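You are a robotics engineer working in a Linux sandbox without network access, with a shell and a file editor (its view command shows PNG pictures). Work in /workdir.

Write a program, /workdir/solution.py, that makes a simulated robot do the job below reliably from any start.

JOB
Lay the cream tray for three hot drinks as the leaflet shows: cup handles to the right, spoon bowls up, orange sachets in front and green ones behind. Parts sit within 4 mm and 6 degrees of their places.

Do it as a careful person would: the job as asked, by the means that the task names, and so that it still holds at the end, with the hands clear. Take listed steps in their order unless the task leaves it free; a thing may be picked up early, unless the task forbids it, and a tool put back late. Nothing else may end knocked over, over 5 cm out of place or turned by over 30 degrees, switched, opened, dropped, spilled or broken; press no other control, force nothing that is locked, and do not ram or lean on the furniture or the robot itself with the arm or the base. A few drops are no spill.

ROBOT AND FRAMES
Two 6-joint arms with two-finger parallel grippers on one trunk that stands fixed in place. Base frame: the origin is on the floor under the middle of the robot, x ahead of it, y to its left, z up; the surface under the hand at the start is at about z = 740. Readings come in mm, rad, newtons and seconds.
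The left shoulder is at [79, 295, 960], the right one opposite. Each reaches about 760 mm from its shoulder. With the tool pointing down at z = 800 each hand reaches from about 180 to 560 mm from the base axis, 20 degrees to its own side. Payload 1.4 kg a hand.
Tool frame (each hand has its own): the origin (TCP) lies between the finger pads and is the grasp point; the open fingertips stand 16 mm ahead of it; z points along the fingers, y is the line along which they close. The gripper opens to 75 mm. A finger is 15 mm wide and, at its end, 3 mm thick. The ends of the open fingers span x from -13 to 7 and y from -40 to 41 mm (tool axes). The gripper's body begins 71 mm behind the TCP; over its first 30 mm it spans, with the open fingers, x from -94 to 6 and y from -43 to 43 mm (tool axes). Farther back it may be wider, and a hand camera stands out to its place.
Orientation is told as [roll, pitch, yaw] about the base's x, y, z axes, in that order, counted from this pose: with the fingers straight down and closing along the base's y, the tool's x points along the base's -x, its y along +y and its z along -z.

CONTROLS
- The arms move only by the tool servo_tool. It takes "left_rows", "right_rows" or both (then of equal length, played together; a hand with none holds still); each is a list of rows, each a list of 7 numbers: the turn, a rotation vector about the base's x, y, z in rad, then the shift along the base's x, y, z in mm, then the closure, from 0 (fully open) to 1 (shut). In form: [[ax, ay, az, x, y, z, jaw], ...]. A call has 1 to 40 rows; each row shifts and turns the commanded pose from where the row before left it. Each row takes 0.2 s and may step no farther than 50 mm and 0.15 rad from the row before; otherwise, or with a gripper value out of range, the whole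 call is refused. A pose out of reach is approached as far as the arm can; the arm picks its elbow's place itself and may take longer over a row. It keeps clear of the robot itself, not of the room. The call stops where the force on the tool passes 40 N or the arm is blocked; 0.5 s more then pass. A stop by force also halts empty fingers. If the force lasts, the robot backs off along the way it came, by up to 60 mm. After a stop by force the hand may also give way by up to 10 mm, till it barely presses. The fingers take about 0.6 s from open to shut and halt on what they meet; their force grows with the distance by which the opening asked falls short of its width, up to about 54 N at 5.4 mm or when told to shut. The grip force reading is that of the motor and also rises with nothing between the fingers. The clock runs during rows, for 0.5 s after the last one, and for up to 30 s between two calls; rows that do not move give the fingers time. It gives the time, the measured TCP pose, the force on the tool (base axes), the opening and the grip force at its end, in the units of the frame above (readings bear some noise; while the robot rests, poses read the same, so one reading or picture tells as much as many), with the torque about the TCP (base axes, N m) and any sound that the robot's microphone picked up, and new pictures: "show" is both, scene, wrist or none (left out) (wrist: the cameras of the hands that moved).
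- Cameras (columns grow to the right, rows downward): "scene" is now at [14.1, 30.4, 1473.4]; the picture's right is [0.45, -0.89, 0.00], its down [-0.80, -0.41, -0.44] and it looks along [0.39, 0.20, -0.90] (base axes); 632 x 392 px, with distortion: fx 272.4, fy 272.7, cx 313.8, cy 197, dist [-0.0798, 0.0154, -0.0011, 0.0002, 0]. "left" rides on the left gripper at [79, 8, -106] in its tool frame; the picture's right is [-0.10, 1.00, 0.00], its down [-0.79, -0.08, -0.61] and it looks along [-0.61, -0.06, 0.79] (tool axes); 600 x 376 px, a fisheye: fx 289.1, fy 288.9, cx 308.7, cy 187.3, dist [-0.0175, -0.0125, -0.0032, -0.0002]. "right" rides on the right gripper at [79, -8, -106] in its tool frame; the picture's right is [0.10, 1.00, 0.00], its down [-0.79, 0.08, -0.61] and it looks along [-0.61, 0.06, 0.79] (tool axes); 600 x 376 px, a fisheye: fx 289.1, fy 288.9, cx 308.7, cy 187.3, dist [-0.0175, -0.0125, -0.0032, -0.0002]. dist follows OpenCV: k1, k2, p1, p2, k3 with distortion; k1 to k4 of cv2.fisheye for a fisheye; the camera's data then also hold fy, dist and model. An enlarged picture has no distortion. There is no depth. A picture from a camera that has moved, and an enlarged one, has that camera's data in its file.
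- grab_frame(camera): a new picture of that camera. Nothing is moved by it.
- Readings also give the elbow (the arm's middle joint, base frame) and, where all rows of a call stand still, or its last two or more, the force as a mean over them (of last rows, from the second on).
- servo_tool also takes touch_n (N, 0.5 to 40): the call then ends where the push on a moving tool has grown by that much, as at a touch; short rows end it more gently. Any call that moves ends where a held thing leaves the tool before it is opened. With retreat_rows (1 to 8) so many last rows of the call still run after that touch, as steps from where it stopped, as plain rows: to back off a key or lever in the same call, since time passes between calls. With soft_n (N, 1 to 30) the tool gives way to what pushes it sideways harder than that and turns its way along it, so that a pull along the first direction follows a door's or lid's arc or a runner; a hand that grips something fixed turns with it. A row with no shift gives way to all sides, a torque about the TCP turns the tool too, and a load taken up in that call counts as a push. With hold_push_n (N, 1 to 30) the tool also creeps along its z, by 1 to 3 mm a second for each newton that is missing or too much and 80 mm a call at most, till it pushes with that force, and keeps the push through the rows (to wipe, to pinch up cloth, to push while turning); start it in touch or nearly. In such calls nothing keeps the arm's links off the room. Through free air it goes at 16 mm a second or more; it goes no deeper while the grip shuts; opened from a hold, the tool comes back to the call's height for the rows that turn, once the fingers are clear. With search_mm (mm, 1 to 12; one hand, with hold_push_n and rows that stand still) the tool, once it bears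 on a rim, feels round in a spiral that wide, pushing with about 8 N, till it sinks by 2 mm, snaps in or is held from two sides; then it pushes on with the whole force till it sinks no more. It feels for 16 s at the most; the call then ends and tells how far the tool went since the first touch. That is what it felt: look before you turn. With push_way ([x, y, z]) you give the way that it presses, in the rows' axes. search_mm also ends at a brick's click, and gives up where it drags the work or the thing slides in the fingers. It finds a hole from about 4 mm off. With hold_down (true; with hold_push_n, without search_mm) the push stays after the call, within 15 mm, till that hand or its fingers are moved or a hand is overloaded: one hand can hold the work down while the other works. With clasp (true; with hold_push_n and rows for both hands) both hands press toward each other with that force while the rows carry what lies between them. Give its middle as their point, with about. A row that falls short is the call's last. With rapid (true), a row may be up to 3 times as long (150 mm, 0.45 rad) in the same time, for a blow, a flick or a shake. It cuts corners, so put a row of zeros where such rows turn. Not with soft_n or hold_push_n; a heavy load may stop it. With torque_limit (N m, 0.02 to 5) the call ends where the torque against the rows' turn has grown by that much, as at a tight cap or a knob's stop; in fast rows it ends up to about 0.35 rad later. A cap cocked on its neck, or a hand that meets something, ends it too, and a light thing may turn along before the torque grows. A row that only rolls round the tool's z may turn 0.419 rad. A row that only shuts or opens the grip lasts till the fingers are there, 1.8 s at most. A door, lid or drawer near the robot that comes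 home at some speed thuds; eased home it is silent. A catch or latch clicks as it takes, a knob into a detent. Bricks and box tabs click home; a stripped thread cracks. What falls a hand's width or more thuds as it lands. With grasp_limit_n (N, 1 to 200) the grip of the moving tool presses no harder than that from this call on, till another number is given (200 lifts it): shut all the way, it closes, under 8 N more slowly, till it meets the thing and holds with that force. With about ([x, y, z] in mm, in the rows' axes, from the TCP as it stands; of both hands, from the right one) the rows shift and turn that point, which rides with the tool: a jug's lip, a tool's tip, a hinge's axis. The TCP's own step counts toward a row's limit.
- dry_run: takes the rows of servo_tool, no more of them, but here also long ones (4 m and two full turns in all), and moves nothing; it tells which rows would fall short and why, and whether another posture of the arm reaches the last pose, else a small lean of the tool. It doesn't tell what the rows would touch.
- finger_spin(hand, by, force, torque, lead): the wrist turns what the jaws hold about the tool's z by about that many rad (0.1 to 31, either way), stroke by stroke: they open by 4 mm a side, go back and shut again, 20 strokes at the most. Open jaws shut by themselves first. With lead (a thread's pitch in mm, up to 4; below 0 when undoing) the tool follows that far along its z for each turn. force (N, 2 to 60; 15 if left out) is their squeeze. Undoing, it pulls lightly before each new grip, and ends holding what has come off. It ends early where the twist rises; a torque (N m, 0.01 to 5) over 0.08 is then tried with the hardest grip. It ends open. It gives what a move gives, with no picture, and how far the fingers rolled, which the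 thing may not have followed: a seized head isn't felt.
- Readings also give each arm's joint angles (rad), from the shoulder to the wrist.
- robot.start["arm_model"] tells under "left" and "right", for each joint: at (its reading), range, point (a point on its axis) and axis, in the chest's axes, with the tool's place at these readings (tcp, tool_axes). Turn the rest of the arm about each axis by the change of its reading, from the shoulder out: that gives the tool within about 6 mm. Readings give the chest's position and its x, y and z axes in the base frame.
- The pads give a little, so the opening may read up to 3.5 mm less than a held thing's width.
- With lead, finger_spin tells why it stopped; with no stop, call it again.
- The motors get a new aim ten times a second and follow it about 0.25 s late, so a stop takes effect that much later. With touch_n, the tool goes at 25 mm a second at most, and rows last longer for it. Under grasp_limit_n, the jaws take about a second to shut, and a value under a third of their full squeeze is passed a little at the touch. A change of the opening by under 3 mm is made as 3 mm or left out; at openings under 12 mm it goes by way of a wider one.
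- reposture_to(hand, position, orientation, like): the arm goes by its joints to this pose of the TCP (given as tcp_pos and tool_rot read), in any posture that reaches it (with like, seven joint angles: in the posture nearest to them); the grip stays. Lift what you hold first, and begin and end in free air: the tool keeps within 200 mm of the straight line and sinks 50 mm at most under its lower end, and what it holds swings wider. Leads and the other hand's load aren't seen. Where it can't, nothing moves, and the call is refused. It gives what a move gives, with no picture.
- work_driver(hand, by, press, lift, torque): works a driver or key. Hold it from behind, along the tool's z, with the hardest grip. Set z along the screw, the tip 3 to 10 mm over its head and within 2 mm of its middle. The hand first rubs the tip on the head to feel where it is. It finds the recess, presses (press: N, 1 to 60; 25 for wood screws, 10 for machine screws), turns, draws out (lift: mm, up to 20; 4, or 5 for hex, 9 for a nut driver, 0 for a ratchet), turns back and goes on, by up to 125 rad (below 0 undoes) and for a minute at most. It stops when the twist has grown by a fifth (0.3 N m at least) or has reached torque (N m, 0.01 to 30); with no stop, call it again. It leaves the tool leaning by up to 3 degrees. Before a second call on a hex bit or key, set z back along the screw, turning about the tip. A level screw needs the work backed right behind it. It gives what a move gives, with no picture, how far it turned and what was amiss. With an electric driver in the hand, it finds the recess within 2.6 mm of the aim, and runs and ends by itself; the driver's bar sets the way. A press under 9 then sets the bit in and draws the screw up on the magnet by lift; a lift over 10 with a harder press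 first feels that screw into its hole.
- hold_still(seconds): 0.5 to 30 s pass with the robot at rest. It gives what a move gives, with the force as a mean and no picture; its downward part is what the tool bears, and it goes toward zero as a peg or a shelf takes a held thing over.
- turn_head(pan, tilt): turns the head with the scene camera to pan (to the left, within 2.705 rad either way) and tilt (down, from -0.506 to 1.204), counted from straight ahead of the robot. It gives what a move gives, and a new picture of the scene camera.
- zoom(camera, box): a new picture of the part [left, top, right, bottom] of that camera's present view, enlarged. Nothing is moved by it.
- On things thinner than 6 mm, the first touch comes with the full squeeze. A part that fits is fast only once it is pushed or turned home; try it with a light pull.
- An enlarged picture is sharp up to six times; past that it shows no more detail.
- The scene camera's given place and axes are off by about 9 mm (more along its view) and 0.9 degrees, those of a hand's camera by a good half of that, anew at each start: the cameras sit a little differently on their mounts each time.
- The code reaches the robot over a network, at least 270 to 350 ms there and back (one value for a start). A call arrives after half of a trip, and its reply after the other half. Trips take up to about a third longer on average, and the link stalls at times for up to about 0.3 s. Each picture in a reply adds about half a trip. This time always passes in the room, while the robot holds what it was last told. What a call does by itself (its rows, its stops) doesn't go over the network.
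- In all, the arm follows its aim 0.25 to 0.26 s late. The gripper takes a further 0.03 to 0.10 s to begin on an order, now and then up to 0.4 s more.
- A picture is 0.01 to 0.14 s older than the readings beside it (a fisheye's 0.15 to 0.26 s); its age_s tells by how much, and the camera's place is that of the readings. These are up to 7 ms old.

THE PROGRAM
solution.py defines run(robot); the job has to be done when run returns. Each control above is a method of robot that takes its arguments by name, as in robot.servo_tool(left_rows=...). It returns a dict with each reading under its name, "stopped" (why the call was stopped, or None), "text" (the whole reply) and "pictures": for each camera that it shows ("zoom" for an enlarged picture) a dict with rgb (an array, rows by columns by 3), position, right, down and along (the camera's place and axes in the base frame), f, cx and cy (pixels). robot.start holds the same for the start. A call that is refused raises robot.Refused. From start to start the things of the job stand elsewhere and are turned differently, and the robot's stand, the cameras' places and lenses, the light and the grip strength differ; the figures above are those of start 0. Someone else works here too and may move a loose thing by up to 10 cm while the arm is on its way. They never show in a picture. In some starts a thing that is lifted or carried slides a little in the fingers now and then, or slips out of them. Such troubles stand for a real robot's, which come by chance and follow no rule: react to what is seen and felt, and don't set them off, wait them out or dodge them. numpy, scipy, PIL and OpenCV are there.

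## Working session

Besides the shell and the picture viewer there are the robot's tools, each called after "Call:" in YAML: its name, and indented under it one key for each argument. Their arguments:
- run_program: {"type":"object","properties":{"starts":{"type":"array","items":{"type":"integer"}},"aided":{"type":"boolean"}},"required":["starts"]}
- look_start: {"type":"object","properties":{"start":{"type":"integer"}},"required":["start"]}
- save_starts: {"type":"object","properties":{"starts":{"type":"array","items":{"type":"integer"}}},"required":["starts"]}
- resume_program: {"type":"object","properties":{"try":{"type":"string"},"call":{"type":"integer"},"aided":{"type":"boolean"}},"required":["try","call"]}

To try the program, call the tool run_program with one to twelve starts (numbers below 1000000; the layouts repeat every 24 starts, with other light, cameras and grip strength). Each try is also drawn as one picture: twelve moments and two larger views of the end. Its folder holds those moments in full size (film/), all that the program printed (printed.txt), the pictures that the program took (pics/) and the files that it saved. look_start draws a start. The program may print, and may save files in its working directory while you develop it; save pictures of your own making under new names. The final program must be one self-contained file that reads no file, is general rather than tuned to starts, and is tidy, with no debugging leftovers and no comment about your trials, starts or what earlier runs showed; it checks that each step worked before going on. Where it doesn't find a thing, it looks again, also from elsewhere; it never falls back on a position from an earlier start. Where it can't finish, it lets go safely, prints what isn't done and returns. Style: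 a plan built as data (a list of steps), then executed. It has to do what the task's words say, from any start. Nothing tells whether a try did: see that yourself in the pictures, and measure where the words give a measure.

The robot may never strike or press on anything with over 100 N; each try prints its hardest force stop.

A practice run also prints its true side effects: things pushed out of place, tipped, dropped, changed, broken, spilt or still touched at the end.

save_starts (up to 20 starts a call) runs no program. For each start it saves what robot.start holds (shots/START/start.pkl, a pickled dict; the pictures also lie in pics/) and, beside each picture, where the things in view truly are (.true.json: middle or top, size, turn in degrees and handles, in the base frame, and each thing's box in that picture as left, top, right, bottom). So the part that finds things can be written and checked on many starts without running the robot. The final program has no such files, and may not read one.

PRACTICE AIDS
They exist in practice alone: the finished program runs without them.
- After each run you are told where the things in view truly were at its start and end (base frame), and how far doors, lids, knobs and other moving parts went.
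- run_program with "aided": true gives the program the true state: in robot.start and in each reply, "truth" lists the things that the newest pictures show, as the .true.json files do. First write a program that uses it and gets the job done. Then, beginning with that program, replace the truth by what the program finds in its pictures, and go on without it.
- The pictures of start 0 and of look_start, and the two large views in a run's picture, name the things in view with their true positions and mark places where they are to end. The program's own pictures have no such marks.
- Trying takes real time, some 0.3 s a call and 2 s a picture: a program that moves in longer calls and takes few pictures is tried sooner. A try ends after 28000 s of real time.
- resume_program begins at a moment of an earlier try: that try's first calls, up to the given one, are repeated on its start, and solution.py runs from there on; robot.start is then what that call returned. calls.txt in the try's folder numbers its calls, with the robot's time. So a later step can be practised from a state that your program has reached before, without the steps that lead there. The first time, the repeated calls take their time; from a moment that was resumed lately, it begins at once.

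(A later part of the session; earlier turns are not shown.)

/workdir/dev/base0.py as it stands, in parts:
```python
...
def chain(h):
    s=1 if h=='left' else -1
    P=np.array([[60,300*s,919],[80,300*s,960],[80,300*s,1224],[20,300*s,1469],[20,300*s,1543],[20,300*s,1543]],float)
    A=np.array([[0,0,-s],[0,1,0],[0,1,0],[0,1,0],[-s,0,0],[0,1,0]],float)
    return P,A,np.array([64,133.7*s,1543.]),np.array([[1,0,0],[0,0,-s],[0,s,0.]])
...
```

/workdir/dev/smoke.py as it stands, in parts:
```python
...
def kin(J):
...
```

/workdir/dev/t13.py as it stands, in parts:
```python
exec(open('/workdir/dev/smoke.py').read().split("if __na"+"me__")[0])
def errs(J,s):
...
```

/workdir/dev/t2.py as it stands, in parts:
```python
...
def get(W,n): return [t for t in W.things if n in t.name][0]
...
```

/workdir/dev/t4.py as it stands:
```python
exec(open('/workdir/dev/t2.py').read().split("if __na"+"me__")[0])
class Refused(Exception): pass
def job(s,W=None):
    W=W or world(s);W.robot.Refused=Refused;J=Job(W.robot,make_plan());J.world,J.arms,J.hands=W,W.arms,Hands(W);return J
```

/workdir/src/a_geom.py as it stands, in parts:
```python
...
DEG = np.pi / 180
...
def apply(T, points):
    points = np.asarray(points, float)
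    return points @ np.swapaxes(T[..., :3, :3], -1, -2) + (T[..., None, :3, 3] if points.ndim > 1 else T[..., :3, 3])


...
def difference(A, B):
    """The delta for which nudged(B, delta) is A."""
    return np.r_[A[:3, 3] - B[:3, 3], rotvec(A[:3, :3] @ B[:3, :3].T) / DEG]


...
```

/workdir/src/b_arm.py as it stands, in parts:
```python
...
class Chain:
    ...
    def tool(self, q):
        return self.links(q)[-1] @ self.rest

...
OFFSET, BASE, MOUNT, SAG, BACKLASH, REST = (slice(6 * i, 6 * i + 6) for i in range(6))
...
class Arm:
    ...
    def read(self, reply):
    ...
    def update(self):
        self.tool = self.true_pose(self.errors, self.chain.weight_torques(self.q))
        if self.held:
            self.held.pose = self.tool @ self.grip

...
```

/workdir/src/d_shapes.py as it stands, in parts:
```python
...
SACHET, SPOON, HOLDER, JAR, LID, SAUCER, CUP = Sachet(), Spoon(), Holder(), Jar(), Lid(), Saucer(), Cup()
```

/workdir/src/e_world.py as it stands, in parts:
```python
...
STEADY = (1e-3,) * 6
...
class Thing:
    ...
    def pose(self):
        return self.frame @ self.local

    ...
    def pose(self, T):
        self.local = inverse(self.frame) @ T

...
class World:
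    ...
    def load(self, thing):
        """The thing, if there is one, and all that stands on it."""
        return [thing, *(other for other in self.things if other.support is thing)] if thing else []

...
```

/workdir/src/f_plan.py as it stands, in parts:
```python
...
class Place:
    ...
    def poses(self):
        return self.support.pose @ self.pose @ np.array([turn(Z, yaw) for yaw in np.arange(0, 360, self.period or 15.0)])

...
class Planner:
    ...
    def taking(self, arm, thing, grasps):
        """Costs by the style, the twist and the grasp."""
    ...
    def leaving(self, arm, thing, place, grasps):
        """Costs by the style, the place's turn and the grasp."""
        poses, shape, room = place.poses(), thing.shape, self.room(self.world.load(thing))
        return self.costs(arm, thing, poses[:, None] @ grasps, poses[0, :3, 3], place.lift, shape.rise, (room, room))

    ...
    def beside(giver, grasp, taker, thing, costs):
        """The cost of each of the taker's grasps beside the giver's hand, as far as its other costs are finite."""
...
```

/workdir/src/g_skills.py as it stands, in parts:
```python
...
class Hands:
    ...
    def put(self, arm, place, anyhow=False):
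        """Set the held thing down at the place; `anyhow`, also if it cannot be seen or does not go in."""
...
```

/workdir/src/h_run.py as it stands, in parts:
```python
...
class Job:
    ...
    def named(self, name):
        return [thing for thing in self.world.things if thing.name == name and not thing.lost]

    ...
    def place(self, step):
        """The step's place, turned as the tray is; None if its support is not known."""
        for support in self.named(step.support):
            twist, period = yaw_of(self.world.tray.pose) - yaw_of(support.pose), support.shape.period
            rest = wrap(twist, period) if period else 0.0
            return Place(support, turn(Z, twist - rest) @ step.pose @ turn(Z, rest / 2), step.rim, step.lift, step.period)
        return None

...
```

```bash
cd /workdir; awk '/route spoon 15.9/{p=1} p' runs/029_start60/log.txt | sed -n '14,36p' | cut -c1-175; python3 - <<'EOF'
import numpy as np
np.set_printoptions(precision=3,suppress=True,linewidth=200)
F=np.load('/workdir/runs/029_start60/forces.npy');print(F[(F[:,0]>1105)&(F[:,0]<1135)][:,[0,2,3,5,6,7,8,9,10,11]])
EOF
```

```text
L166 c1112 cam[0.0 0.0 0.0 -0.0 0.0 0.0] sspo 0.92/53 [-0.0 0.0 -0.0 -0.0 -0.1 -0.5] tray 0.00/0
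  at [ 0.4  0.0  0.3  1.0 -0.2  1.5] [-2.2  1.7 -0.9]
  width 4.4
  released 24.0
L167 c1123 cam[0.1 0.1 0.1 -0.0 0.0 0.0] sspo 0.83/100 [-0.4 -0.1 -0.8 0.2 -0.2 -0.8] tray 1.00/337
  put cost 6.93 [6.9 8.9 inf]
L168 c1127 cam[0.3 -0.2 0.5 -0.0 -0.0 0.0] hhol 0.68/69 [0.2 0.0 -0.1 -0.0 -0.0 0.4] sspo 0.87/52 [0.0 -0.2 -0.0 0.3 0.1 -0.6] tray 0.95/183
  lower 82.0 [ 0.6  5.5  2.9 -0.1 -1.0  1.5] [-0.8 -0.4  1.2] mine 72.6 148.1 40.2 1.4 0.0 TRUE 72.0 148.0 40.0 121.0 0.0
L169 c1133 cam[-0.2 0.7 -0.3 0.0 0.0 0.0] sspo 0.87/52 [-0.0 -0.2 -0.0 0.4 -0.1 -0.6] tray 0.94/182
  lower 59.8 [-0.1 -1.3 -0.5 -0.1  0.5 -1.0] [-1.7  0.5  0.1] mine 72.7 147.7 40.5 0.7 0.0 TRUE 72.0 148.0 40.0 121.0 0.0
  at rim [-0.0  0.5  0.4 -0.1  0.1 -0.9]
L170 c1147 cam[0.0 -0.2 0.2 -0.0 -0.0 -0.0] sspo 0.78/23 [0.0 -0.1 -0.0 0.2 0.2 -0.7] tray 1.00/13
  lower 0 [-5.9 -2.2 -2.9 -0.4  0.2 -2.0] [-2.5  0.1  3.9] mine 72.7 147.7 40.5 0.7 0.0 TRUE 74.0 149.0 41.0 121.0 2.0
L171 c1159 cam[0.2 -0.3 0.1 -0.0 -0.0 -0.0] sspo 0.85/52 [-0.0 -0.2 -0.0 0.4 -0.1 -0.6] tray 0.95/180
  lower 59.8 [-3.4  0.8 -3.7 -0.2  2.1  2.8] [-1.0 -0.3  0.9] mine 72.3 148.3 40.5 3.3 0.0 TRUE 71.0 148.0 40.0 127.0 0.0
  at rim [ 0.3 -0.1  0.8  0.2 -0.4  1.3]
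L172 c1177 cam[0.3 0.5 0.6 -0.0 -0.0 0.0] sspo 0.78/23 [0.0 -0.1 -0.0 0.3 0.2 -1.0] tray 0.86/14
  lower 0 [-5.7 -2.8 -2.9 -0.4  0.7 -0.4] [-3.0  0.2  5.9] mine 72.3 148.3 40.5 3.3 0.0 TRUE 72.0 149.0 41.0 129.0 2.0
L173 c1189 cam[0.0 -0.5 -0.1 -0.0 -0.0 -0.0] sspo 0.88/52 [-0.0 -0.2 -0.1 0.3 0.1 -0.7] tray 0.95/182
  lower 59.8 [-2.5 -0.2 -2.8 -0.2  1.8  1.6] [-1.0  0.5 -0.4] mine 72.1 148.7 40.3 4.6 0.0 TRUE 70.0 148.0 40.0 136.0 0.0
  at rim [ 0.4  0.2 -0.4 -0.2 -0.1  0.6]
L174 c1207 cam[0.3 -0.1 0.4 -0.0 -0.0 0.0] sspo 0.74/23 [0.0 -0.1 -0.0 0.2 0.2 -0.7] tray 0.81/16
  lower 0 [-2.1 -0.5 -2.4 -1.0 -0.2 -1.2] [-1.8 -1.0  4.4] mine 72.0 149.0 40.4 3.9 0.0 TRUE 72.0 150.0 40.0 134.0 0.0
[[1106.       0.574    0.518    1.117    0.859    0.744   -0.614   -0.3      0.       0.4  ]
 [1107.       0.581    0.518    1.126    0.843    0.744   -0.607   -0.7      0.7      0.2  ]
 [1108.       0.592    0.522    1.129    0.822    0.745   -0.597   -0.7      1.6      0.2  ]
 [1109.       0.6      0.525    1.147    0.794    0.745   -0.585    0.2      0.2      1.1  ]
 [1110.       0.609    0.539    1.148    0.775    0.747   -0.574   -2.6      1.6      0.   ]
 [1111.       0.618    0.55     1.143    0.764    0.752   -0.567   -2.       1.4     -0.1  ]
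 [1112.       0.618    0.55     1.143    0.764    0.752   -0.567   -2.5      1.9     -0.4  ]
 [1113.       0.62     0.55     1.143    0.761    0.754   -0.564   -2.2      1.7     -0.9  ]
 [1114.       0.62     0.552    1.14     0.759    0.757   -0.562   -2.9      1.3      1.1  ]
 [1115.       0.152    0.449    1.712    0.97     0.614    1.787    1.9      0.5     -0.6  ]
 [1116.       0.136    0.449    1.695    1.       0.616    1.766   -1.5      0.9     -0.6  ]
 [1117.       0.117    0.45     1.676    1.047    0.616    1.731   -1.       0.4     -0.5  ]
 [1118.       0.099    0.449    1.662    1.091    0.616    1.7     -0.9      0.8     -1.5  ]
 [1119.       0.086    0.45     1.632    1.134    0.616    1.676   -0.8     -0.2     -1.2  ]
 [1120.       0.068    0.456    1.613    1.171    0.616    1.646   -2.       1.      -0.7  ]
 [1121.       0.047    0.464    1.583    1.223    0.618    1.609   -2.3      1.       0.2  ]
 [1123.       0.62     0.555    1.138    0.759    0.757   -0.562   -1.2      1.       0.4  ]
 [1124.      -1.199    0.262    1.548    1.332    1.564    0.012    0.2     -0.6     -0.1  ]
 [1125.       0.11     0.126    2.238   -0.321    2.128    0.346    0.7     -0.9      1.3  ]
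 [1127.       0.11     0.126    2.238   -0.325    2.128    0.346   -0.8     -0.4      1.2  ]
 [1128.       0.098    0.15     2.213   -0.319    2.138    0.354   -2.8     -0.1     -0.6  ]
 [1129.       0.098    0.173    2.203   -0.295    2.14     0.358   -1.8     -0.3      0.   ]
 [1130.       0.098    0.19     2.185   -0.274    2.14     0.365   -2.       0.5     -0.1  ]
 [1131.       0.099    0.209    2.164   -0.255    2.14     0.365   -1.9      1.1     -0.4  ]
 [1133.       0.099    0.209    2.162   -0.255    2.14     0.365   -1.7      0.5      0.1  ]
 [1134.       0.099    0.22     2.154   -0.244    2.14     0.37    -1.6     -0.1     -1.3  ]]
```

```bash
cd /workdir; cat > dev/t17.py <<'EOF'
exec(open('/workdir/dev/t4.py').read())
run,c0,c1=sys.argv[1],int(sys.argv[2]),int(sys.argv[3]);W=load(run+'/end.pkl');F=np.load(f'/workdir/runs/{run}/forces.npy');a=W.arms[0 if len(sys.argv)<5 else int(sys.argv[4])]
np.set_printoptions(precision=1,suppress=True,linewidth=200,floatmode='fixed')
R=F[(F[:,0]>=c0)&(F[:,0]<=c1)&(F[:,1]==(a.name=='left'))];T0=None;q0=None
for r in R:
    q=np.delete(r[2:9],2);T=a.chain.tool(q)
    if T0 is None: T0=T;foot=T[:3,:3].T@[0,0,-float(os.environ.get('H',106))];q0=q
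    print(int(r[0]),'tcp',T[:3,3]-T0[:3,3],'foot',apply(T,foot)-apply(T0,foot),'rot',difference(T,T0)[3:],'dq',(q-q0)/DEG,'F',r[9:]);q0=q
EOF
python3 dev/t17.py 029_start60 1133 1160
```

```text
1133 tcp [0.0 0.0 0.0] foot [0.0 0.0 0.0] rot [0.0 0.0 0.0] dq [0.0 0.0 0.0 0.0 0.0 0.0] F [-1.7  0.5  0.1]
1134 tcp [ 0.4 -0.2 -3.6] foot [-0.8 -0.5 -3.6] rot [-0.1  0.7  0.1] dq [ 0.0  0.6 -0.5  0.6  0.0  0.3] F [-1.6 -0.1 -1.3]
1135 tcp [ 2.1 -2.9 -6.4] foot [-0.7 -2.8 -6.4] rot [ 0.0  1.5 -0.1] dq [ 0.3  0.8 -0.9  1.0  0.1  0.0] F [-2.0  0.5  0.8]
1136 tcp [ -0.1  -0.8 -11.2] foot [ -3.8  -0.7 -11.1] rot [0.1 2.0 0.1] dq [-0.2  0.3  0.5 -0.3  0.0  0.0] F [0.7 1.1 1.0]
1137 tcp [  1.9  -1.0 -17.4] foot [ -2.2  -0.8 -17.4] rot [0.1 2.2 0.1] dq [ 0.0  1.2  0.0 -1.0  0.0  0.0] F [ 0.2 -0.7  0.7]
1138 tcp [  1.8  -1.0 -24.3] foot [ -2.8  -1.0 -24.2] rot [0.0 2.5 0.2] dq [ 0.0  0.9  0.4 -1.0  0.0  0.1] F [0.4 0.5 1.2]
1139 tcp [  2.8  -2.1 -31.6] foot [ -2.1  -2.0 -31.5] rot [0.0 2.7 0.0] dq [ 0.1  1.2  0.3 -1.3  0.0  0.0] F [-1.1  0.0  0.9]
1140 tcp [  2.9  -2.1 -36.3] foot [ -2.2  -2.0 -36.2] rot [0.1 2.8 0.0] dq [ 0.0  0.7  0.3 -0.9  0.0  0.0] F [0.2 0.1 0.9]
1141 tcp [  3.6  -0.3 -42.0] foot [ -1.7  -0.2 -41.9] rot [0.1 2.8 0.3] dq [-0.2  1.0  0.2 -1.1  0.0  0.0] F [ 0.6 -0.2  1.0]
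1142 tcp [  4.6  -2.3 -47.7] foot [ -1.0  -2.1 -47.6] rot [0.1 3.1 0.1] dq [ 0.2  1.0  0.0 -0.8  0.0  0.0] F [-1.3  0.1  1.8]
1143 tcp [  4.5  -2.2 -53.9] foot [ -1.4  -2.1 -53.7] rot [0.1 3.2 0.1] dq [ 0.0  0.9  0.4 -1.2  0.0  0.0] F [-1.3 -0.2  1.4]
1144 tcp [  4.3  -2.1 -58.4] foot [ -1.1  -1.9 -58.3] rot [0.1 2.9 0.1] dq [ 0.0  0.7  0.6 -1.5  0.1  0.0] F [-2.2 -0.3  2.1]
1145 tcp [  4.1  -2.1 -59.3] foot [ -1.5  -1.8 -59.2] rot [0.1 3.1 0.1] dq [0.0 0.1 0.0 0.0 0.0 0.0] F [-1.7 -0.3  2.2]
1146 tcp [  8.3  -0.4 -58.4] foot [  5.4   0.3 -58.3] rot [0.4 1.6 0.8] dq [ 0.0  0.7  0.0 -2.2  0.8  0.0] F [-3.5 -0.4  5.3]
1147 tcp [  8.4  -0.4 -58.9] foot [  5.5   0.3 -58.9] rot [0.4 1.6 0.8] dq [ 0.0  0.1  0.0 -0.1  0.0  0.0] F [-2.5  0.1  3.9]
1148 tcp [  5.4  -1.5 -51.1] foot [  2.5  -0.8 -51.1] rot [0.4 1.6 0.6] dq [ 0.2 -1.8  0.3  1.5  0.0  0.0] F [2.7 1.2 0.3]
1149 tcp [  3.5  -2.3 -37.7] foot [  0.5  -1.7 -37.6] rot [0.3 1.6 0.5] dq [ 0.1 -2.4 -0.6  3.0  0.0  0.1] F [ 1.5  1.8 -0.4]
1150 tcp [  3.7  -3.3 -26.2] foot [  0.9  -2.7 -26.1] rot [0.3 1.5 0.4] dq [ 0.1 -1.6 -1.0  2.6  0.0  0.0] F [ 0.2  1.4 -0.3]
1151 tcp [  3.9  -4.2 -13.8] foot [  1.0  -3.7 -13.7] rot [0.3 1.6 0.3] dq [ 0.1 -1.6 -1.4  3.1  0.0  0.1] F [0.5 0.4 0.2]
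1152 tcp [ 0.6 -2.9 -3.0] foot [-2.0 -2.5 -3.0] rot [0.3 1.4 0.4] dq [-0.1 -2.0 -0.1  1.9  0.0  0.0] F [0.0 1.1 0.0]
1153 tcp [-6.0 -3.3  5.8] foot [-5.0 -3.1  5.8] rot [ 0.1 -0.6  0.4] dq [ 0.2 -2.7  2.5 -1.8  0.1  0.0] F [1.8 0.0 0.1]
1154 tcp [-4.8 -0.1 12.3] foot [ 0.4 -0.4 12.5] rot [-0.2 -2.8 -0.6] dq [-0.9 -1.2  1.7 -3.4 -1.6 -1.1] F [ 0.8 -0.6 -0.2]
1155 tcp [-2.5 -0.9 13.5] foot [ 3.0 -0.6 13.6] rot [ 0.2 -2.9 -1.1] dq [ 0.1  0.3 -0.3 -0.3 -0.2 -0.6] F [-1.3  0.2 -0.7]
1156 tcp [-1.0 -1.3  8.0] foot [ 3.0 -1.0  8.0] rot [ 0.2 -2.1 -1.2] dq [ 0.0  1.0 -0.5  0.2 -0.1  0.0] F [-2.3 -0.2  0.4]
1157 tcp [-1.4 -1.1  3.1] foot [ 1.4 -0.8  3.2] rot [ 0.2 -1.5 -1.2] dq [-0.1  0.6  0.1  0.0 -0.1  0.0] F [-0.3 -0.5  0.8]
1159 tcp [-1.5 -1.1  2.3] foot [ 1.1 -0.8  2.3] rot [ 0.2 -1.4 -1.2] dq [0.0 0.1 0.0 0.0 0.0 0.0] F [-1.0 -0.3  0.9]
1160 tcp [-0.5 -1.3 -2.0] foot [-2.9 -2.0 -2.0] rot [-0.4  1.3  0.2] dq [ 0.2  1.3 -3.2  5.4  0.9  1.8] F [-1.4  1.4  0.0]
```

```bash
cd /workdir; cat > dev/t15.py <<'EOF'
exec(open('/workdir/dev/smoke.py').read().split("if __na"+"me__")[0])
def desc(g): return f"h{apply(g,15.5*Z)[2]:.0f}{'x' if abs(g[0,1])>.9 else 'y'}{np.degrees(np.arctan2(g[1,2]+g[0,2],-g[2,2])):+.0f}{'^' if g[2,0]>.01 else 'v' if g[2,0]<-.01 else '-'}"
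for s in map(int,sys.argv[1:]):
    J=job(s%24)
    for a in J.arms:
        e=a.errors;e[3]=-4.5*(s//24==1);e[6:9]=(a.chain.tool(a.q)-a.chain.tool(a.q+DEG*e[OFFSET]))[:3,3];e[10]=-.35;a.update()
    kin(J);P=J.hands.planner;W=J.world;L,R=J.arms
    for st in J.plan[:7]:
        t=[t for t in J.named(st.name) if t.support is not W.tray][0];t.put(J.place(st).poses()[0],STEADY,W.tray)
    G=SPOON.grasps;spoons=J.named('spoon');F=[P.taking(R,sp,G).min((0,1)) for sp in spoons];FL=[P.taking(L,sp,G).min((0,1)) for sp in spoons]
    B=np.array([P.beside(R,g,L,spoons[0],np.zeros(len(G))) for g in G]) if 'B' not in globals() else B
    out=[]
    for st in J.plan[7:10]:
        l=P.leaving(L,spoons[0],J.place(st),G).min((0,1));T=np.array(F)[:,:,None]+B+l;n,i,j=np.unravel_index(T.argmin(),T.shape)
        out.append(f"[{T.min():.0f}: #{n} {desc(G[i])} {F[n][i]:.0f} b{B[i,j]:.0f} {desc(G[j])} {l[j]:.0f}/{l.min():.0f} L{(np.array(FL)+l).min():.0f}]")
    print(s,W.tray.pose[:2,3].round().astype(int),*out)
EOF
TRUE=1 python3 dev/t15.py 0 1 4 6 7 8 10 13 19 23 30 34
```

```text
0 [420 270] [9: #0 h61x-50^ 7 b0 h100x+40^ 1/0 Linf] [11: #0 h60x-40^ 3 b3 h103x+70v 5/0 Linf] [6: #2 h53x+50^ 3 b0 h102x-60v 3/0 L4]
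1 [466 186] [12: #0 h69x-50^ 3 b3 h100x+40^ 6/3 Linf] [9: #0 h52x-40^ 2 b1 h105x+80v 6/0 Linf] [6: #0 h61x+50^ 3 b0 h102x-60v 3/0 L11]
4 [470 170] [16: #2 h54x+60^ 7 b2 h98x-20^ 7/4 Linf] [9: #0 h52x-40^ 2 b1 h105x+80v 6/0 Linf] [6: #2 h53x+50^ 3 b0 h102x-60v 3/0 L21]
6 [420 170] [6: #0 h62x+60^ 4 b0 h99x-30^ 3/0 Linf] [9: #0 h52x-40^ 2 b1 h105x+80v 6/0 Linf] [5: #1 h53x+50^ 2 b0 h102x-60v 3/0 L8]
7 [416 301] [8: #0 h61x-50^ 6 b0 h100x+40^ 1/0 Linf] [10: #0 h61x-50^ 6 b0 h102x+60v 4/0 Linf] [6: #0 h53x+50^ 3 b0 h102x-60v 3/0 L3]
8 [412 152] [9: #0 h61x+50^ 5 b0 h100x-40^ 4/0 Linf] [9: #0 h52x-40^ 2 b1 h105x+80v 7/0 Linf] [8: #0 h53x+50^ 5 b0 h102x-60v 3/0 L9]
10 [470 170] [23: #0 h69x-50^ 3 b3 h100x+40^ 17/4 Linf] [9: #0 h52x-40^ 2 b1 h105x+80v 6/0 Linf] [6: #0 h53x+50^ 3 b0 h102x-60v 3/0 L22]
13 [470 120] [10: #0 h62x+60^ 4 b0 h99x-30^ 5/4 Linf] [8: #0 h52x-40^ 2 b1 h105x+80v 6/0 Linf] [6: #0 h53x+50^ 3 b0 h102x-60v 3/0 Linf]
19 [468 241] [11: #0 h61x-50^ 7 b0 h100x+40^ 4/3 Linf] [9: #0 h52x-40^ 2 b1 h105x+80v 6/0 Linf] [6: #1 h53x+50^ 3 b0 h102x-60v 3/0 L8]
23 [470 220] [13: #0 h69x-50^ 5 b3 h100x+40^ 6/3 Linf] [9: #0 h52x-40^ 2 b1 h105x+80v 6/0 Linf] [6: #1 h53x+50^ 3 b0 h102x-60v 3/0 L8]
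30 [420 170] [9: #1 h62x+60^ 4 b0 h99x-30^ 5/1 Linf] [9: #0 h52x-40^ 2 b1 h105x+80v 7/0 Linf] [5: #0 h53x+50^ 3 b0 h102x-60v 3/0 L7]
34 [470 170] [13: #0 h69x-50^ 3 b3 h100x+40^ 7/4 Linf] [9: #0 h52x-40^ 2 b1 h105x+80v 6/0 Linf] [6: #0 h53x+50^ 3 b0 h102x-60v 3/0 L11]
```

```bash
cd /workdir; ls; ls src dev; wc -l src/*.py
```

```text
__pycache__
dev
m.png
m0.png
m1.png
m2.png
m3.png
mont.py
old
pics
runs
shots
solution.py
src
start0
summ.py
dev:
S.pkl
all.sh
armfit.py
base0.py
build.sh
cache
campos.pkl
crop.py
e.py
ed.py
errs.pkl
fake.py
fingercal.py
hs.sh
kin0.py
lib.py
mkerrs.py
mm.py
pp.py
r_a.py
r_p.py
r_trk.py
shape.py
smoke.py
t.py
t1.py
t10.py
t11.py
t12.py
t13.py
t14.py
t15.py
t16.py
t17.py
t2.py
t3.py
t4.py
t5.py
t6.py
t7.py
t8.py
t9.py
tail.py
traycal.py
x_geo.py
x_leaf.py
x_sur.py
x_trk.py
x_tube.py

src:
a_geom.py
b_arm.py
c_view.py
d_shapes.py
e_world.py
f_plan.py
g_skills.py
h_run.py
    93 src/a_geom.py
   295 src/b_arm.py
   254 src/c_view.py
   477 src/d_shapes.py
   466 src/e_world.py
   302 src/f_plan.py
   241 src/g_skills.py
   265 src/h_run.py
  2393 total
```

```bash
cd /workdir; cat src/f_plan.py
```

```text
# ------------------------------------------------------------------ choosing grasps and ways

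TRUNK = drum(70, 860, 1600, -20, 0)
HOVER, ROOMY = 24.0, 20.0
MEETING_SPOTS = [(x, y, MAT + z) for x in (340, 400) for y in (-90, -30, 30, 90) for z in (170, 230)]
MEETING_TURNS = Rotation.from_euler("ZYZ", list(product(range(0, 360, 20), range(10, 100, 20), range(0, 360, 20))),
                                    degrees=True).as_matrix()


@dataclass(eq=False)
class Place:
    """Where a thing is to stand: on what, at which pose in that one's frame, and under how high a rim."""
    support: Thing
    pose: np.ndarray
    rim: float = 0.0
    lift: float = 35.0      # how far above it the thing is clear of all that stands round it
    period: float = 0.0     # the turn after which it is right again; 0 if any turn is

    def poses(self):
        return self.support.pose @ self.pose @ np.array([turn(Z, yaw) for yaw in np.arange(0, 360, self.period or 15.0)])

    def error(self, thing):
        """By how many mm and degrees the thing is off."""
        T = inverse(self.support.pose @ self.pose) @ thing.pose
        twist = abs(wrap(yaw_of(T), self.period)) if self.period else 0.0
        return norm(apply(T, thing.shape.middle) - thing.shape.middle), float(np.hypot(tilt_of(T), twist))

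    def holds(self, thing):
        """Whether the thing stands here, however badly."""
        return self.error(thing)[0] < 14

    def receive(self, thing):
        """A thing that is let go here comes to stand at a known height, unless it hangs on the rim."""
        frame = self.support.pose @ self.pose
        T = inverse(frame) @ thing.pose
        if thing.shape.flat:
            thing.put(frame @ turn(Z, yaw_of(T)), (1.5, 1.5, 0.3, 3, 3, 4), self.support)
        else:
            thing.put(thing.pose, (1.5, 1.5, 1.5, 2, 2, 2), self.support)

    def seat(self, thing):
        """A thing that is seen to stand flat here is at a known height."""
        frame = self.support.pose @ self.pose
        T = inverse(frame) @ thing.pose
        if not thing.shape.flat and tilt_of(T) < 3 and abs(T[2, 3]) < 2.5:
            thing.put(frame @ upright(*T[:2, 3], 0, yaw_of(T)), (0.5, 0.5, 0.1, 0.1, 0.1, 2), self.support)


@dataclass(eq=False)
class Move:
    """One arm takes a thing with this grasp, and the thing goes to the goal, if need be through the other hand."""
    cost: float
    thing: Thing
    arm: Arm = None
    grasp: np.ndarray = None
    goal: Place = None
    passed: bool = False
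    final: bool = False

    def __lt__(self, other):
        return self.cost < other.cost


class Room:
    """The solids and spheres that a moving arm has to keep clear of."""

    def __init__(self, solids, spheres=np.zeros((0, 4)), floor=MAT):
        self.solids, self.spheres, self.floor = solids, spheres, floor

    def clearance(self, spheres):
        """The least gap for each set of spheres (..., n, 4), up to ROOMY mm."""
        flat = spheres.reshape(-1, 4)
        centres, gaps = flat[:, :3], np.minimum(flat[:, 2] - flat[:, 3] - self.floor, ROOMY)
        lows, highs = (centres - flat[:, 3:]).T.copy(), (centres + flat[:, 3:]).T.copy()
        for solid in self.solids:
            reach, near = np.abs(solid.frame[:3, :3]) @ solid.half + ROOMY, slice(None)
            for axis, middle in enumerate(solid.frame[:3, 3]):
                within = (lows[axis, near] < middle + reach[axis]) & (highs[axis, near] > middle - reach[axis])
                near = near[within] if axis else np.flatnonzero(within)
            gaps[near] = np.minimum(gaps[near], solid.distance(centres[near]) - flat[near, 3])
        if len(self.spheres):
            gaps = np.minimum(gaps, (cdist(centres, self.spheres[:, :3]) - self.spheres[:, 3]).min(1) - flat[:, 3])
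        return gaps.reshape(spheres.shape[:-1]).min(-1)


def padded_hand(arm, width):
    """The hand's spheres, grown by what is doubtful about their places: more, the farther from the fingertips."""
    spheres = hand_spheres(width, arm.side)
    spheres[:, 3] += np.clip(-spheres[:, 2] / 25 - 0.5, 0, 4)
    return spheres


def padded_arm(arm, tools):
    return arm.chain.spheres(arm.chain.joints(tools))[..., 1:, :] + [0, 0, 0, 6]


def strain(q):
    """The cost of postures: it grows toward the joints' limits, at last steeply, and is endless beyond them."""
    slack = np.minimum(q - LIMITS[:, 0], LIMITS[:, 1] - q)
    cost = sum(weight * np.maximum(1 - slack / zone, 0) ** 2
               for weight, zone in ((2.5, [.3, .3, .45, .19, .6, .33]), (14, [.1, .1, .16, .07, .1, .07]))).sum(-1)
    return np.where(slack.min(-1) > 0, cost, np.inf)


def crowding(gap):
    return np.where(gap > -1.5, (np.maximum(9 - gap, 0) / 3.2) ** 2 + 3 * np.maximum(2 - gap, 0) ** 2, np.inf)


def raised(tools, height):
    return shift(z=height) @ tools


def leaned(tools, pivots, degrees):
    return pose(pivots) @ turn(Y, -degrees) @ pose(-pivots) @ tools


def lifted(shape, tools, foot, height, style=0):
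    """The tools that have lifted a thing, in this style, off this point."""
    return raised(leaned(tools, foot, np.interp(height, *shape.leans[style])), height)


def backed_off(shape, tools, distance, style=0):
    """The tools moved back out of a grasp: upward, as far as that lies in the plane of the fingers."""
    closing = tools[..., :3, 1]
    way = -tools[..., :3, 2] if shape.slim else unit(Z - closing * closing[..., 2:])
    lean = np.interp(distance, *shape.leans[style]) - shape.leans[style][1][0]
    return pose(way * distance) @ leaned(tools, apply(tools, FINGERTIP * Z), lean)


class Planner:
    def __init__(self, world):
        self.world, self.shunned = world, defaultdict(float)

    def room(self, but, floor=MAT, arm=None):
        return Room([TRUNK, *self.world.solids(but)], *([arm.spheres()] if arm else []), floor=floor)

    def costs(self, arm, thing, tools, foot, lift, rise, rooms):
        """For each style, the cost of lifting the thing so high and of the open hand's way to or from it.

        `rooms` hold what the hand has to keep clear of with the thing and without it.
        """
        shape, flat = thing.shape, tools.reshape(-1, 4, 4)
        _, first, index = np.unique(np.round(flat.reshape(-1, 16) + 0.0013, 2), axis=0, return_index=True, return_inverse=True)
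        flat, depth = flat[first], shape.depth
        costs = np.full((len(shape.leans), len(flat)), np.inf)
        for style in range(len(costs)):
            holding = np.array([lifted(shape, flat, foot, height, style) for height in np.linspace(0, lift, 4)])
            free = np.array([backed_off(shape, raised(holding[0], rise), distance, style)
                             for distance in (0, depth / 2, depth, depth + HOVER)])
            cost = strain(arm.angles(np.vstack([holding, free]))).max(0) + 2 * style
            cost += (np.arccos(np.clip(-flat[:, 2, 2], -1, 1)) / (35 * DEG)) ** 2
            usable = np.flatnonzero(cost < costs.min(0))
            if len(usable):
                gaps = [rooms[0].clearance(moved_spheres(holding[:, usable], padded_hand(arm, shape.width))),
                        rooms[1].clearance(moved_spheres(free[:, usable], padded_hand(arm, shape.gap))),
                        rooms[0].clearance(padded_arm(arm, holding[::3, usable]))]
                costs[style, usable] = cost[usable] + crowding(np.vstack(gaps).min(0))
        return costs[:, index.ravel()].reshape(len(costs), *tools.shape[:-2])

    def taking(self, arm, thing, grasps):
        """Costs by the style, the twist and the grasp."""
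        shape, T = thing.shape, thing.pose
        floor = min(MAT, apply(T, shape.skin)[:, 2].min() + 18 * np.sin(tilt_of(T) * DEG))
        twists = np.array(shape.twists[:None if tilt_of(T) < 8 else 1])[:, None]
        tools = T @ np.array([turn(Z, twist) for twist in twists])[:, None] @ grasps
        twisting = np.where(shape.turnable(grasps) | (twists == 0), (twists / 20) ** 2, np.inf)
        rooms = self.room(self.world.load(thing), floor), self.room([thing], floor)
        return self.costs(arm, thing, tools, T[:3, 3], thing.lift, 0.0, rooms) + twisting

    def leaving(self, arm, thing, place, grasps):
        """Costs by the style, the place's turn and the grasp."""
        poses, shape, room = place.poses(), thing.shape, self.room(self.world.load(thing))
        return self.costs(arm, thing, poses[:, None] @ grasps, poses[0, :3, 3], place.lift, shape.rise, (room, room))

    def shun(self, move):
        """Make grasps like the one of a move that went wrong dearer."""
        likeness = np.trace(move.thing.shape.grasps[:, :3, :3] @ move.grasp[:3, :3].T, axis1=1, axis2=2)
        self.shunned[move.arm, move.thing] += 3 * np.exp(4 * (likeness - 3))

    def route(self, thing, place, stations):
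        """The next move: straight to the place if that goes well, else to a station or through the other hand."""
        arms, grasps, awkwardness = self.world.arms, thing.shape.grasps, thing.shape.awkwardness
        first = np.array([self.taking(arm, thing, grasps).min((0, 1)) + awkwardness + self.shunned[arm, thing] for arm in arms])
        last = np.array([self.leaving(arm, thing, place, grasps).min((0, 1)) for arm in arms])
        goals, ends = [place], [last]
        for station in stations if (first + last).min() > 9 else ():
            there = np.full((len(station.poses()), *first.shape), np.inf)
            for i, usable in enumerate(np.isfinite(np.minimum(first, last)) | thing.shape.slim):
                if usable.any():
                    there[:, i, usable] = self.leaving(arms[i], thing, station, grasps[usable]).min(0)
            for k, costs in enumerate(there):
                turned = replace(station, pose=station.pose @ turn(Z, k * station.period), period=360)
                goals.append(turned if station.period else station)
                ends.append(costs + 5 + (costs + last + awkwardness).min())
        ends = np.array(ends)
        goal, i, k = np.unravel_index((first + ends).argmin(), ends.shape)
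        best = Move((first + ends).min(), thing, arms[i], grasps[k], goals[goal])
        for i, (giver, taker) in enumerate((arms, arms[::-1]) if thing.shape.slim and best.cost > 9 else ()):
            onward = ends[:, 1 - i].min(0)
            pairs = [(first[i, k] + (onward + self.beside(giver, grasps[k], taker, thing, onward)).min(), k)
                     for k in np.argsort(first[i])[:16] if np.isfinite(first[i, k])]
            for cost, k in sorted(pairs)[:6]:
                if cost + 4 < best.cost:
                    cost, j, _ = self.meeting(giver, grasps[k], taker, thing, onward)
                    best = min(best, Move(first[i, k] + cost + 4, thing, giver, grasps[k], goals[ends[:, 1 - i, j].argmin()], True))
        return best

    @staticmethod
    def beside(giver, grasp, taker, thing, costs):
        """The cost of each of the taker's grasps beside the giver's hand, as far as its other costs are finite."""
        shape, usable = thing.shape, np.isfinite(costs)
        tools, result = shape.grasps[usable], np.full(len(costs), np.inf)
        if usable.any():
            room = Room([], moved_spheres(grasp, padded_hand(giver, shape.gap)), -np.inf)
            hands = moved_spheres(np.array([tools, tools @ shift(z=-30)]), padded_hand(taker, shape.gap))
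            result[usable] = crowding(0.7 * room.clearance(hands).min(0) - 4)
        return result

    def meeting(self, giver, grasp, taker, thing, costs):
        """The cost, the number of the taker's grasp and the thing's pose in the air for the best way to pass it on."""
        shape, eye, room = thing.shape, self.world.scene.pose[:3, 3], self.room([thing])
        costs = costs + self.beside(giver, grasp, taker, thing, costs)
        poses = np.array([pose(spot) @ pose(np.zeros((len(MEETING_TURNS), 3)), MEETING_TURNS) @ pose(-shape.middle)
                          for spot in MEETING_SPOTS]).reshape(-1, 4, 4)

        def effort(arm, tools):
            tools = np.array([tools, tools @ shift(z=-shape.depth - HOVER)])
            return 0.5 * strain(arm.angles(tools)).max(0) + (1 + tools[0, :, 2, 2]) ** 2
        given = effort(giver, poses @ grasp) + 2 * (1 - np.abs((unit(eye - poses[:, :3, 3]) * poses[:, :3, 0]).sum(1)))
        poses, given = poses[np.isfinite(given)], given[np.isfinite(given)]
        best = np.inf, 0, None
        for k in np.argsort(costs)[:5]:
            total = costs[k] + given + effort(taker, poses @ shape.grasps[k])
            for i in np.argsort(total)[:40]:
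                if total[i] < best[0]:
                    tools = poses[i] @ grasp, poses[i] @ shape.grasps[k]
                    links = [padded_arm(arm, T) for arm, T in zip((giver, taker), tools)]
                    hands = [moved_spheres(T, padded_hand(arm, shape.gap)) for arm, T in zip((giver, taker), tools)]
                    if min(room.clearance(np.vstack(links + hands) + [0, 0, 0, 10]), Room([], hands[1]).clearance(links[0]),
                           Room([], np.vstack([links[0], hands[0]])).clearance(links[1])) >= ROOMY:
                        hidden = shaded(apply(poses[i], shape.skin), eye, np.vstack(links + hands)).mean()
                        best = min(best, (total[i] + 3 * hidden, k, poses[i]), key=lambda b: b[0])
        return best

    def gauge(self, arm, margin=ROOMY):
        """A function that tells for tool poses how clear the arm is with what it holds, up to the margin."""
        load = self.world.load(arm.held)
        room = self.room(load, arm=self.world.other(arm))
        skins = [np.pad(apply(inverse(arm.tool) @ thing.pose, thing.shape.skin), ((0, 0), (0, 1))) for thing in load]
        hand = np.vstack([padded_hand(arm, arm.width), *skins]) + [0, 0, 0, margin - ROOMY]
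        return lambda tools: np.minimum(room.clearance(moved_spheres(tools, hand)), room.clearance(padded_arm(arm, tools)))

    def way(self, arm, goal, margin=ROOMY):
        """Angles through which the arm can swing to these, clear of everything."""
        gauge = self.gauge(arm, margin)

        def clearance(q):
            tools = arm.tool_at(q)
            gap = gauge(tools)
            if arm.held and arm.held.shape.full:
                gap = np.where((tools @ arm.grip)[..., 2, 2] > np.cos(24 * DEG), gap, -np.inf)
            return gap, tools[..., :3, 3]

        nodes = np.array([arm.q, goal, *self.waypoints(arm, arm.q), *self.waypoints(arm, goal)])
        nodes = np.vstack([nodes[:2], nodes[2:][np.isfinite(strain(nodes[2:]))]])
        gaps, _ = clearance(nodes)
        keep = (gaps >= ROOMY) | (np.arange(len(nodes)) < 2)
        nodes, gaps = nodes[keep], gaps[keep]
        lengths = cdist(nodes * [1, 1, 1, .5, .5, .3], nodes * [1, 1, 1, .5, .5, .3]) + 0.25

        def passable(i, j):
            q = nodes[i] + np.linspace(0, 1, int(14 * lengths[i, j]) + 5)[:, None] * (nodes[j] - nodes[i])
            gap, at = clearance(q)
            ends = [gaps[k] - 2 + 0.12 * np.linalg.norm(at - at[end], axis=1) for k, end in ((i, 0), (j, -1))]
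            return (gap >= np.minimum(ROOMY - 2, np.minimum(*ends))).all()

        queue, reached = [(0.0, 0.0, [0])], set()
        while queue:
            _, length, path = heappop(queue)
            if path[-1] in reached or len(path) > 1 and not passable(*path[-2:]):
                continue
            if path[-1] == 1:
                return nodes[path[1:]]
            reached.add(path[-1])
            for j in set(range(len(nodes))) - reached:
                further = length + lengths[path[-1], j]
                heappush(queue, (further + (j != 1) * lengths[j, 1], further, path + [j]))
        raise NoWay(f"no free way for the {arm.name} arm")

    @staticmethod
    def waypoints(arm, q):
        """Postures above, behind and beside this one."""
        tool = arm.tool_at(q)
        out = unit((tool[:3, 3] - [60, 300 * arm.side, 0]) * [1, 1, 0])
        poses = [pose(up * Z - back * out) @ tool for up, back in
                 ((25, 0), (50, 0), (90, 0), (140, 0), (40, 30), (80, 50), (130, 70), (180, 120), (110, -60), (0, 50))]
        poses += [tool @ shift(z=-back) for back in (40, 90)]
        high = [np.r_[q[0] + swerve, shoulder, elbow, wrist, yaw, q[5]] for swerve in (-0.4, 0, 0.4)
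                for shoulder, elbow, wrist, yaw in ((.25, 1.55, 1.34, 1.57), (.45, 1.25, 1.3, 1.57), (.1, 1.6, .9, q[4]))]
        return [*arm.angles(np.array(poses)), *high]
```

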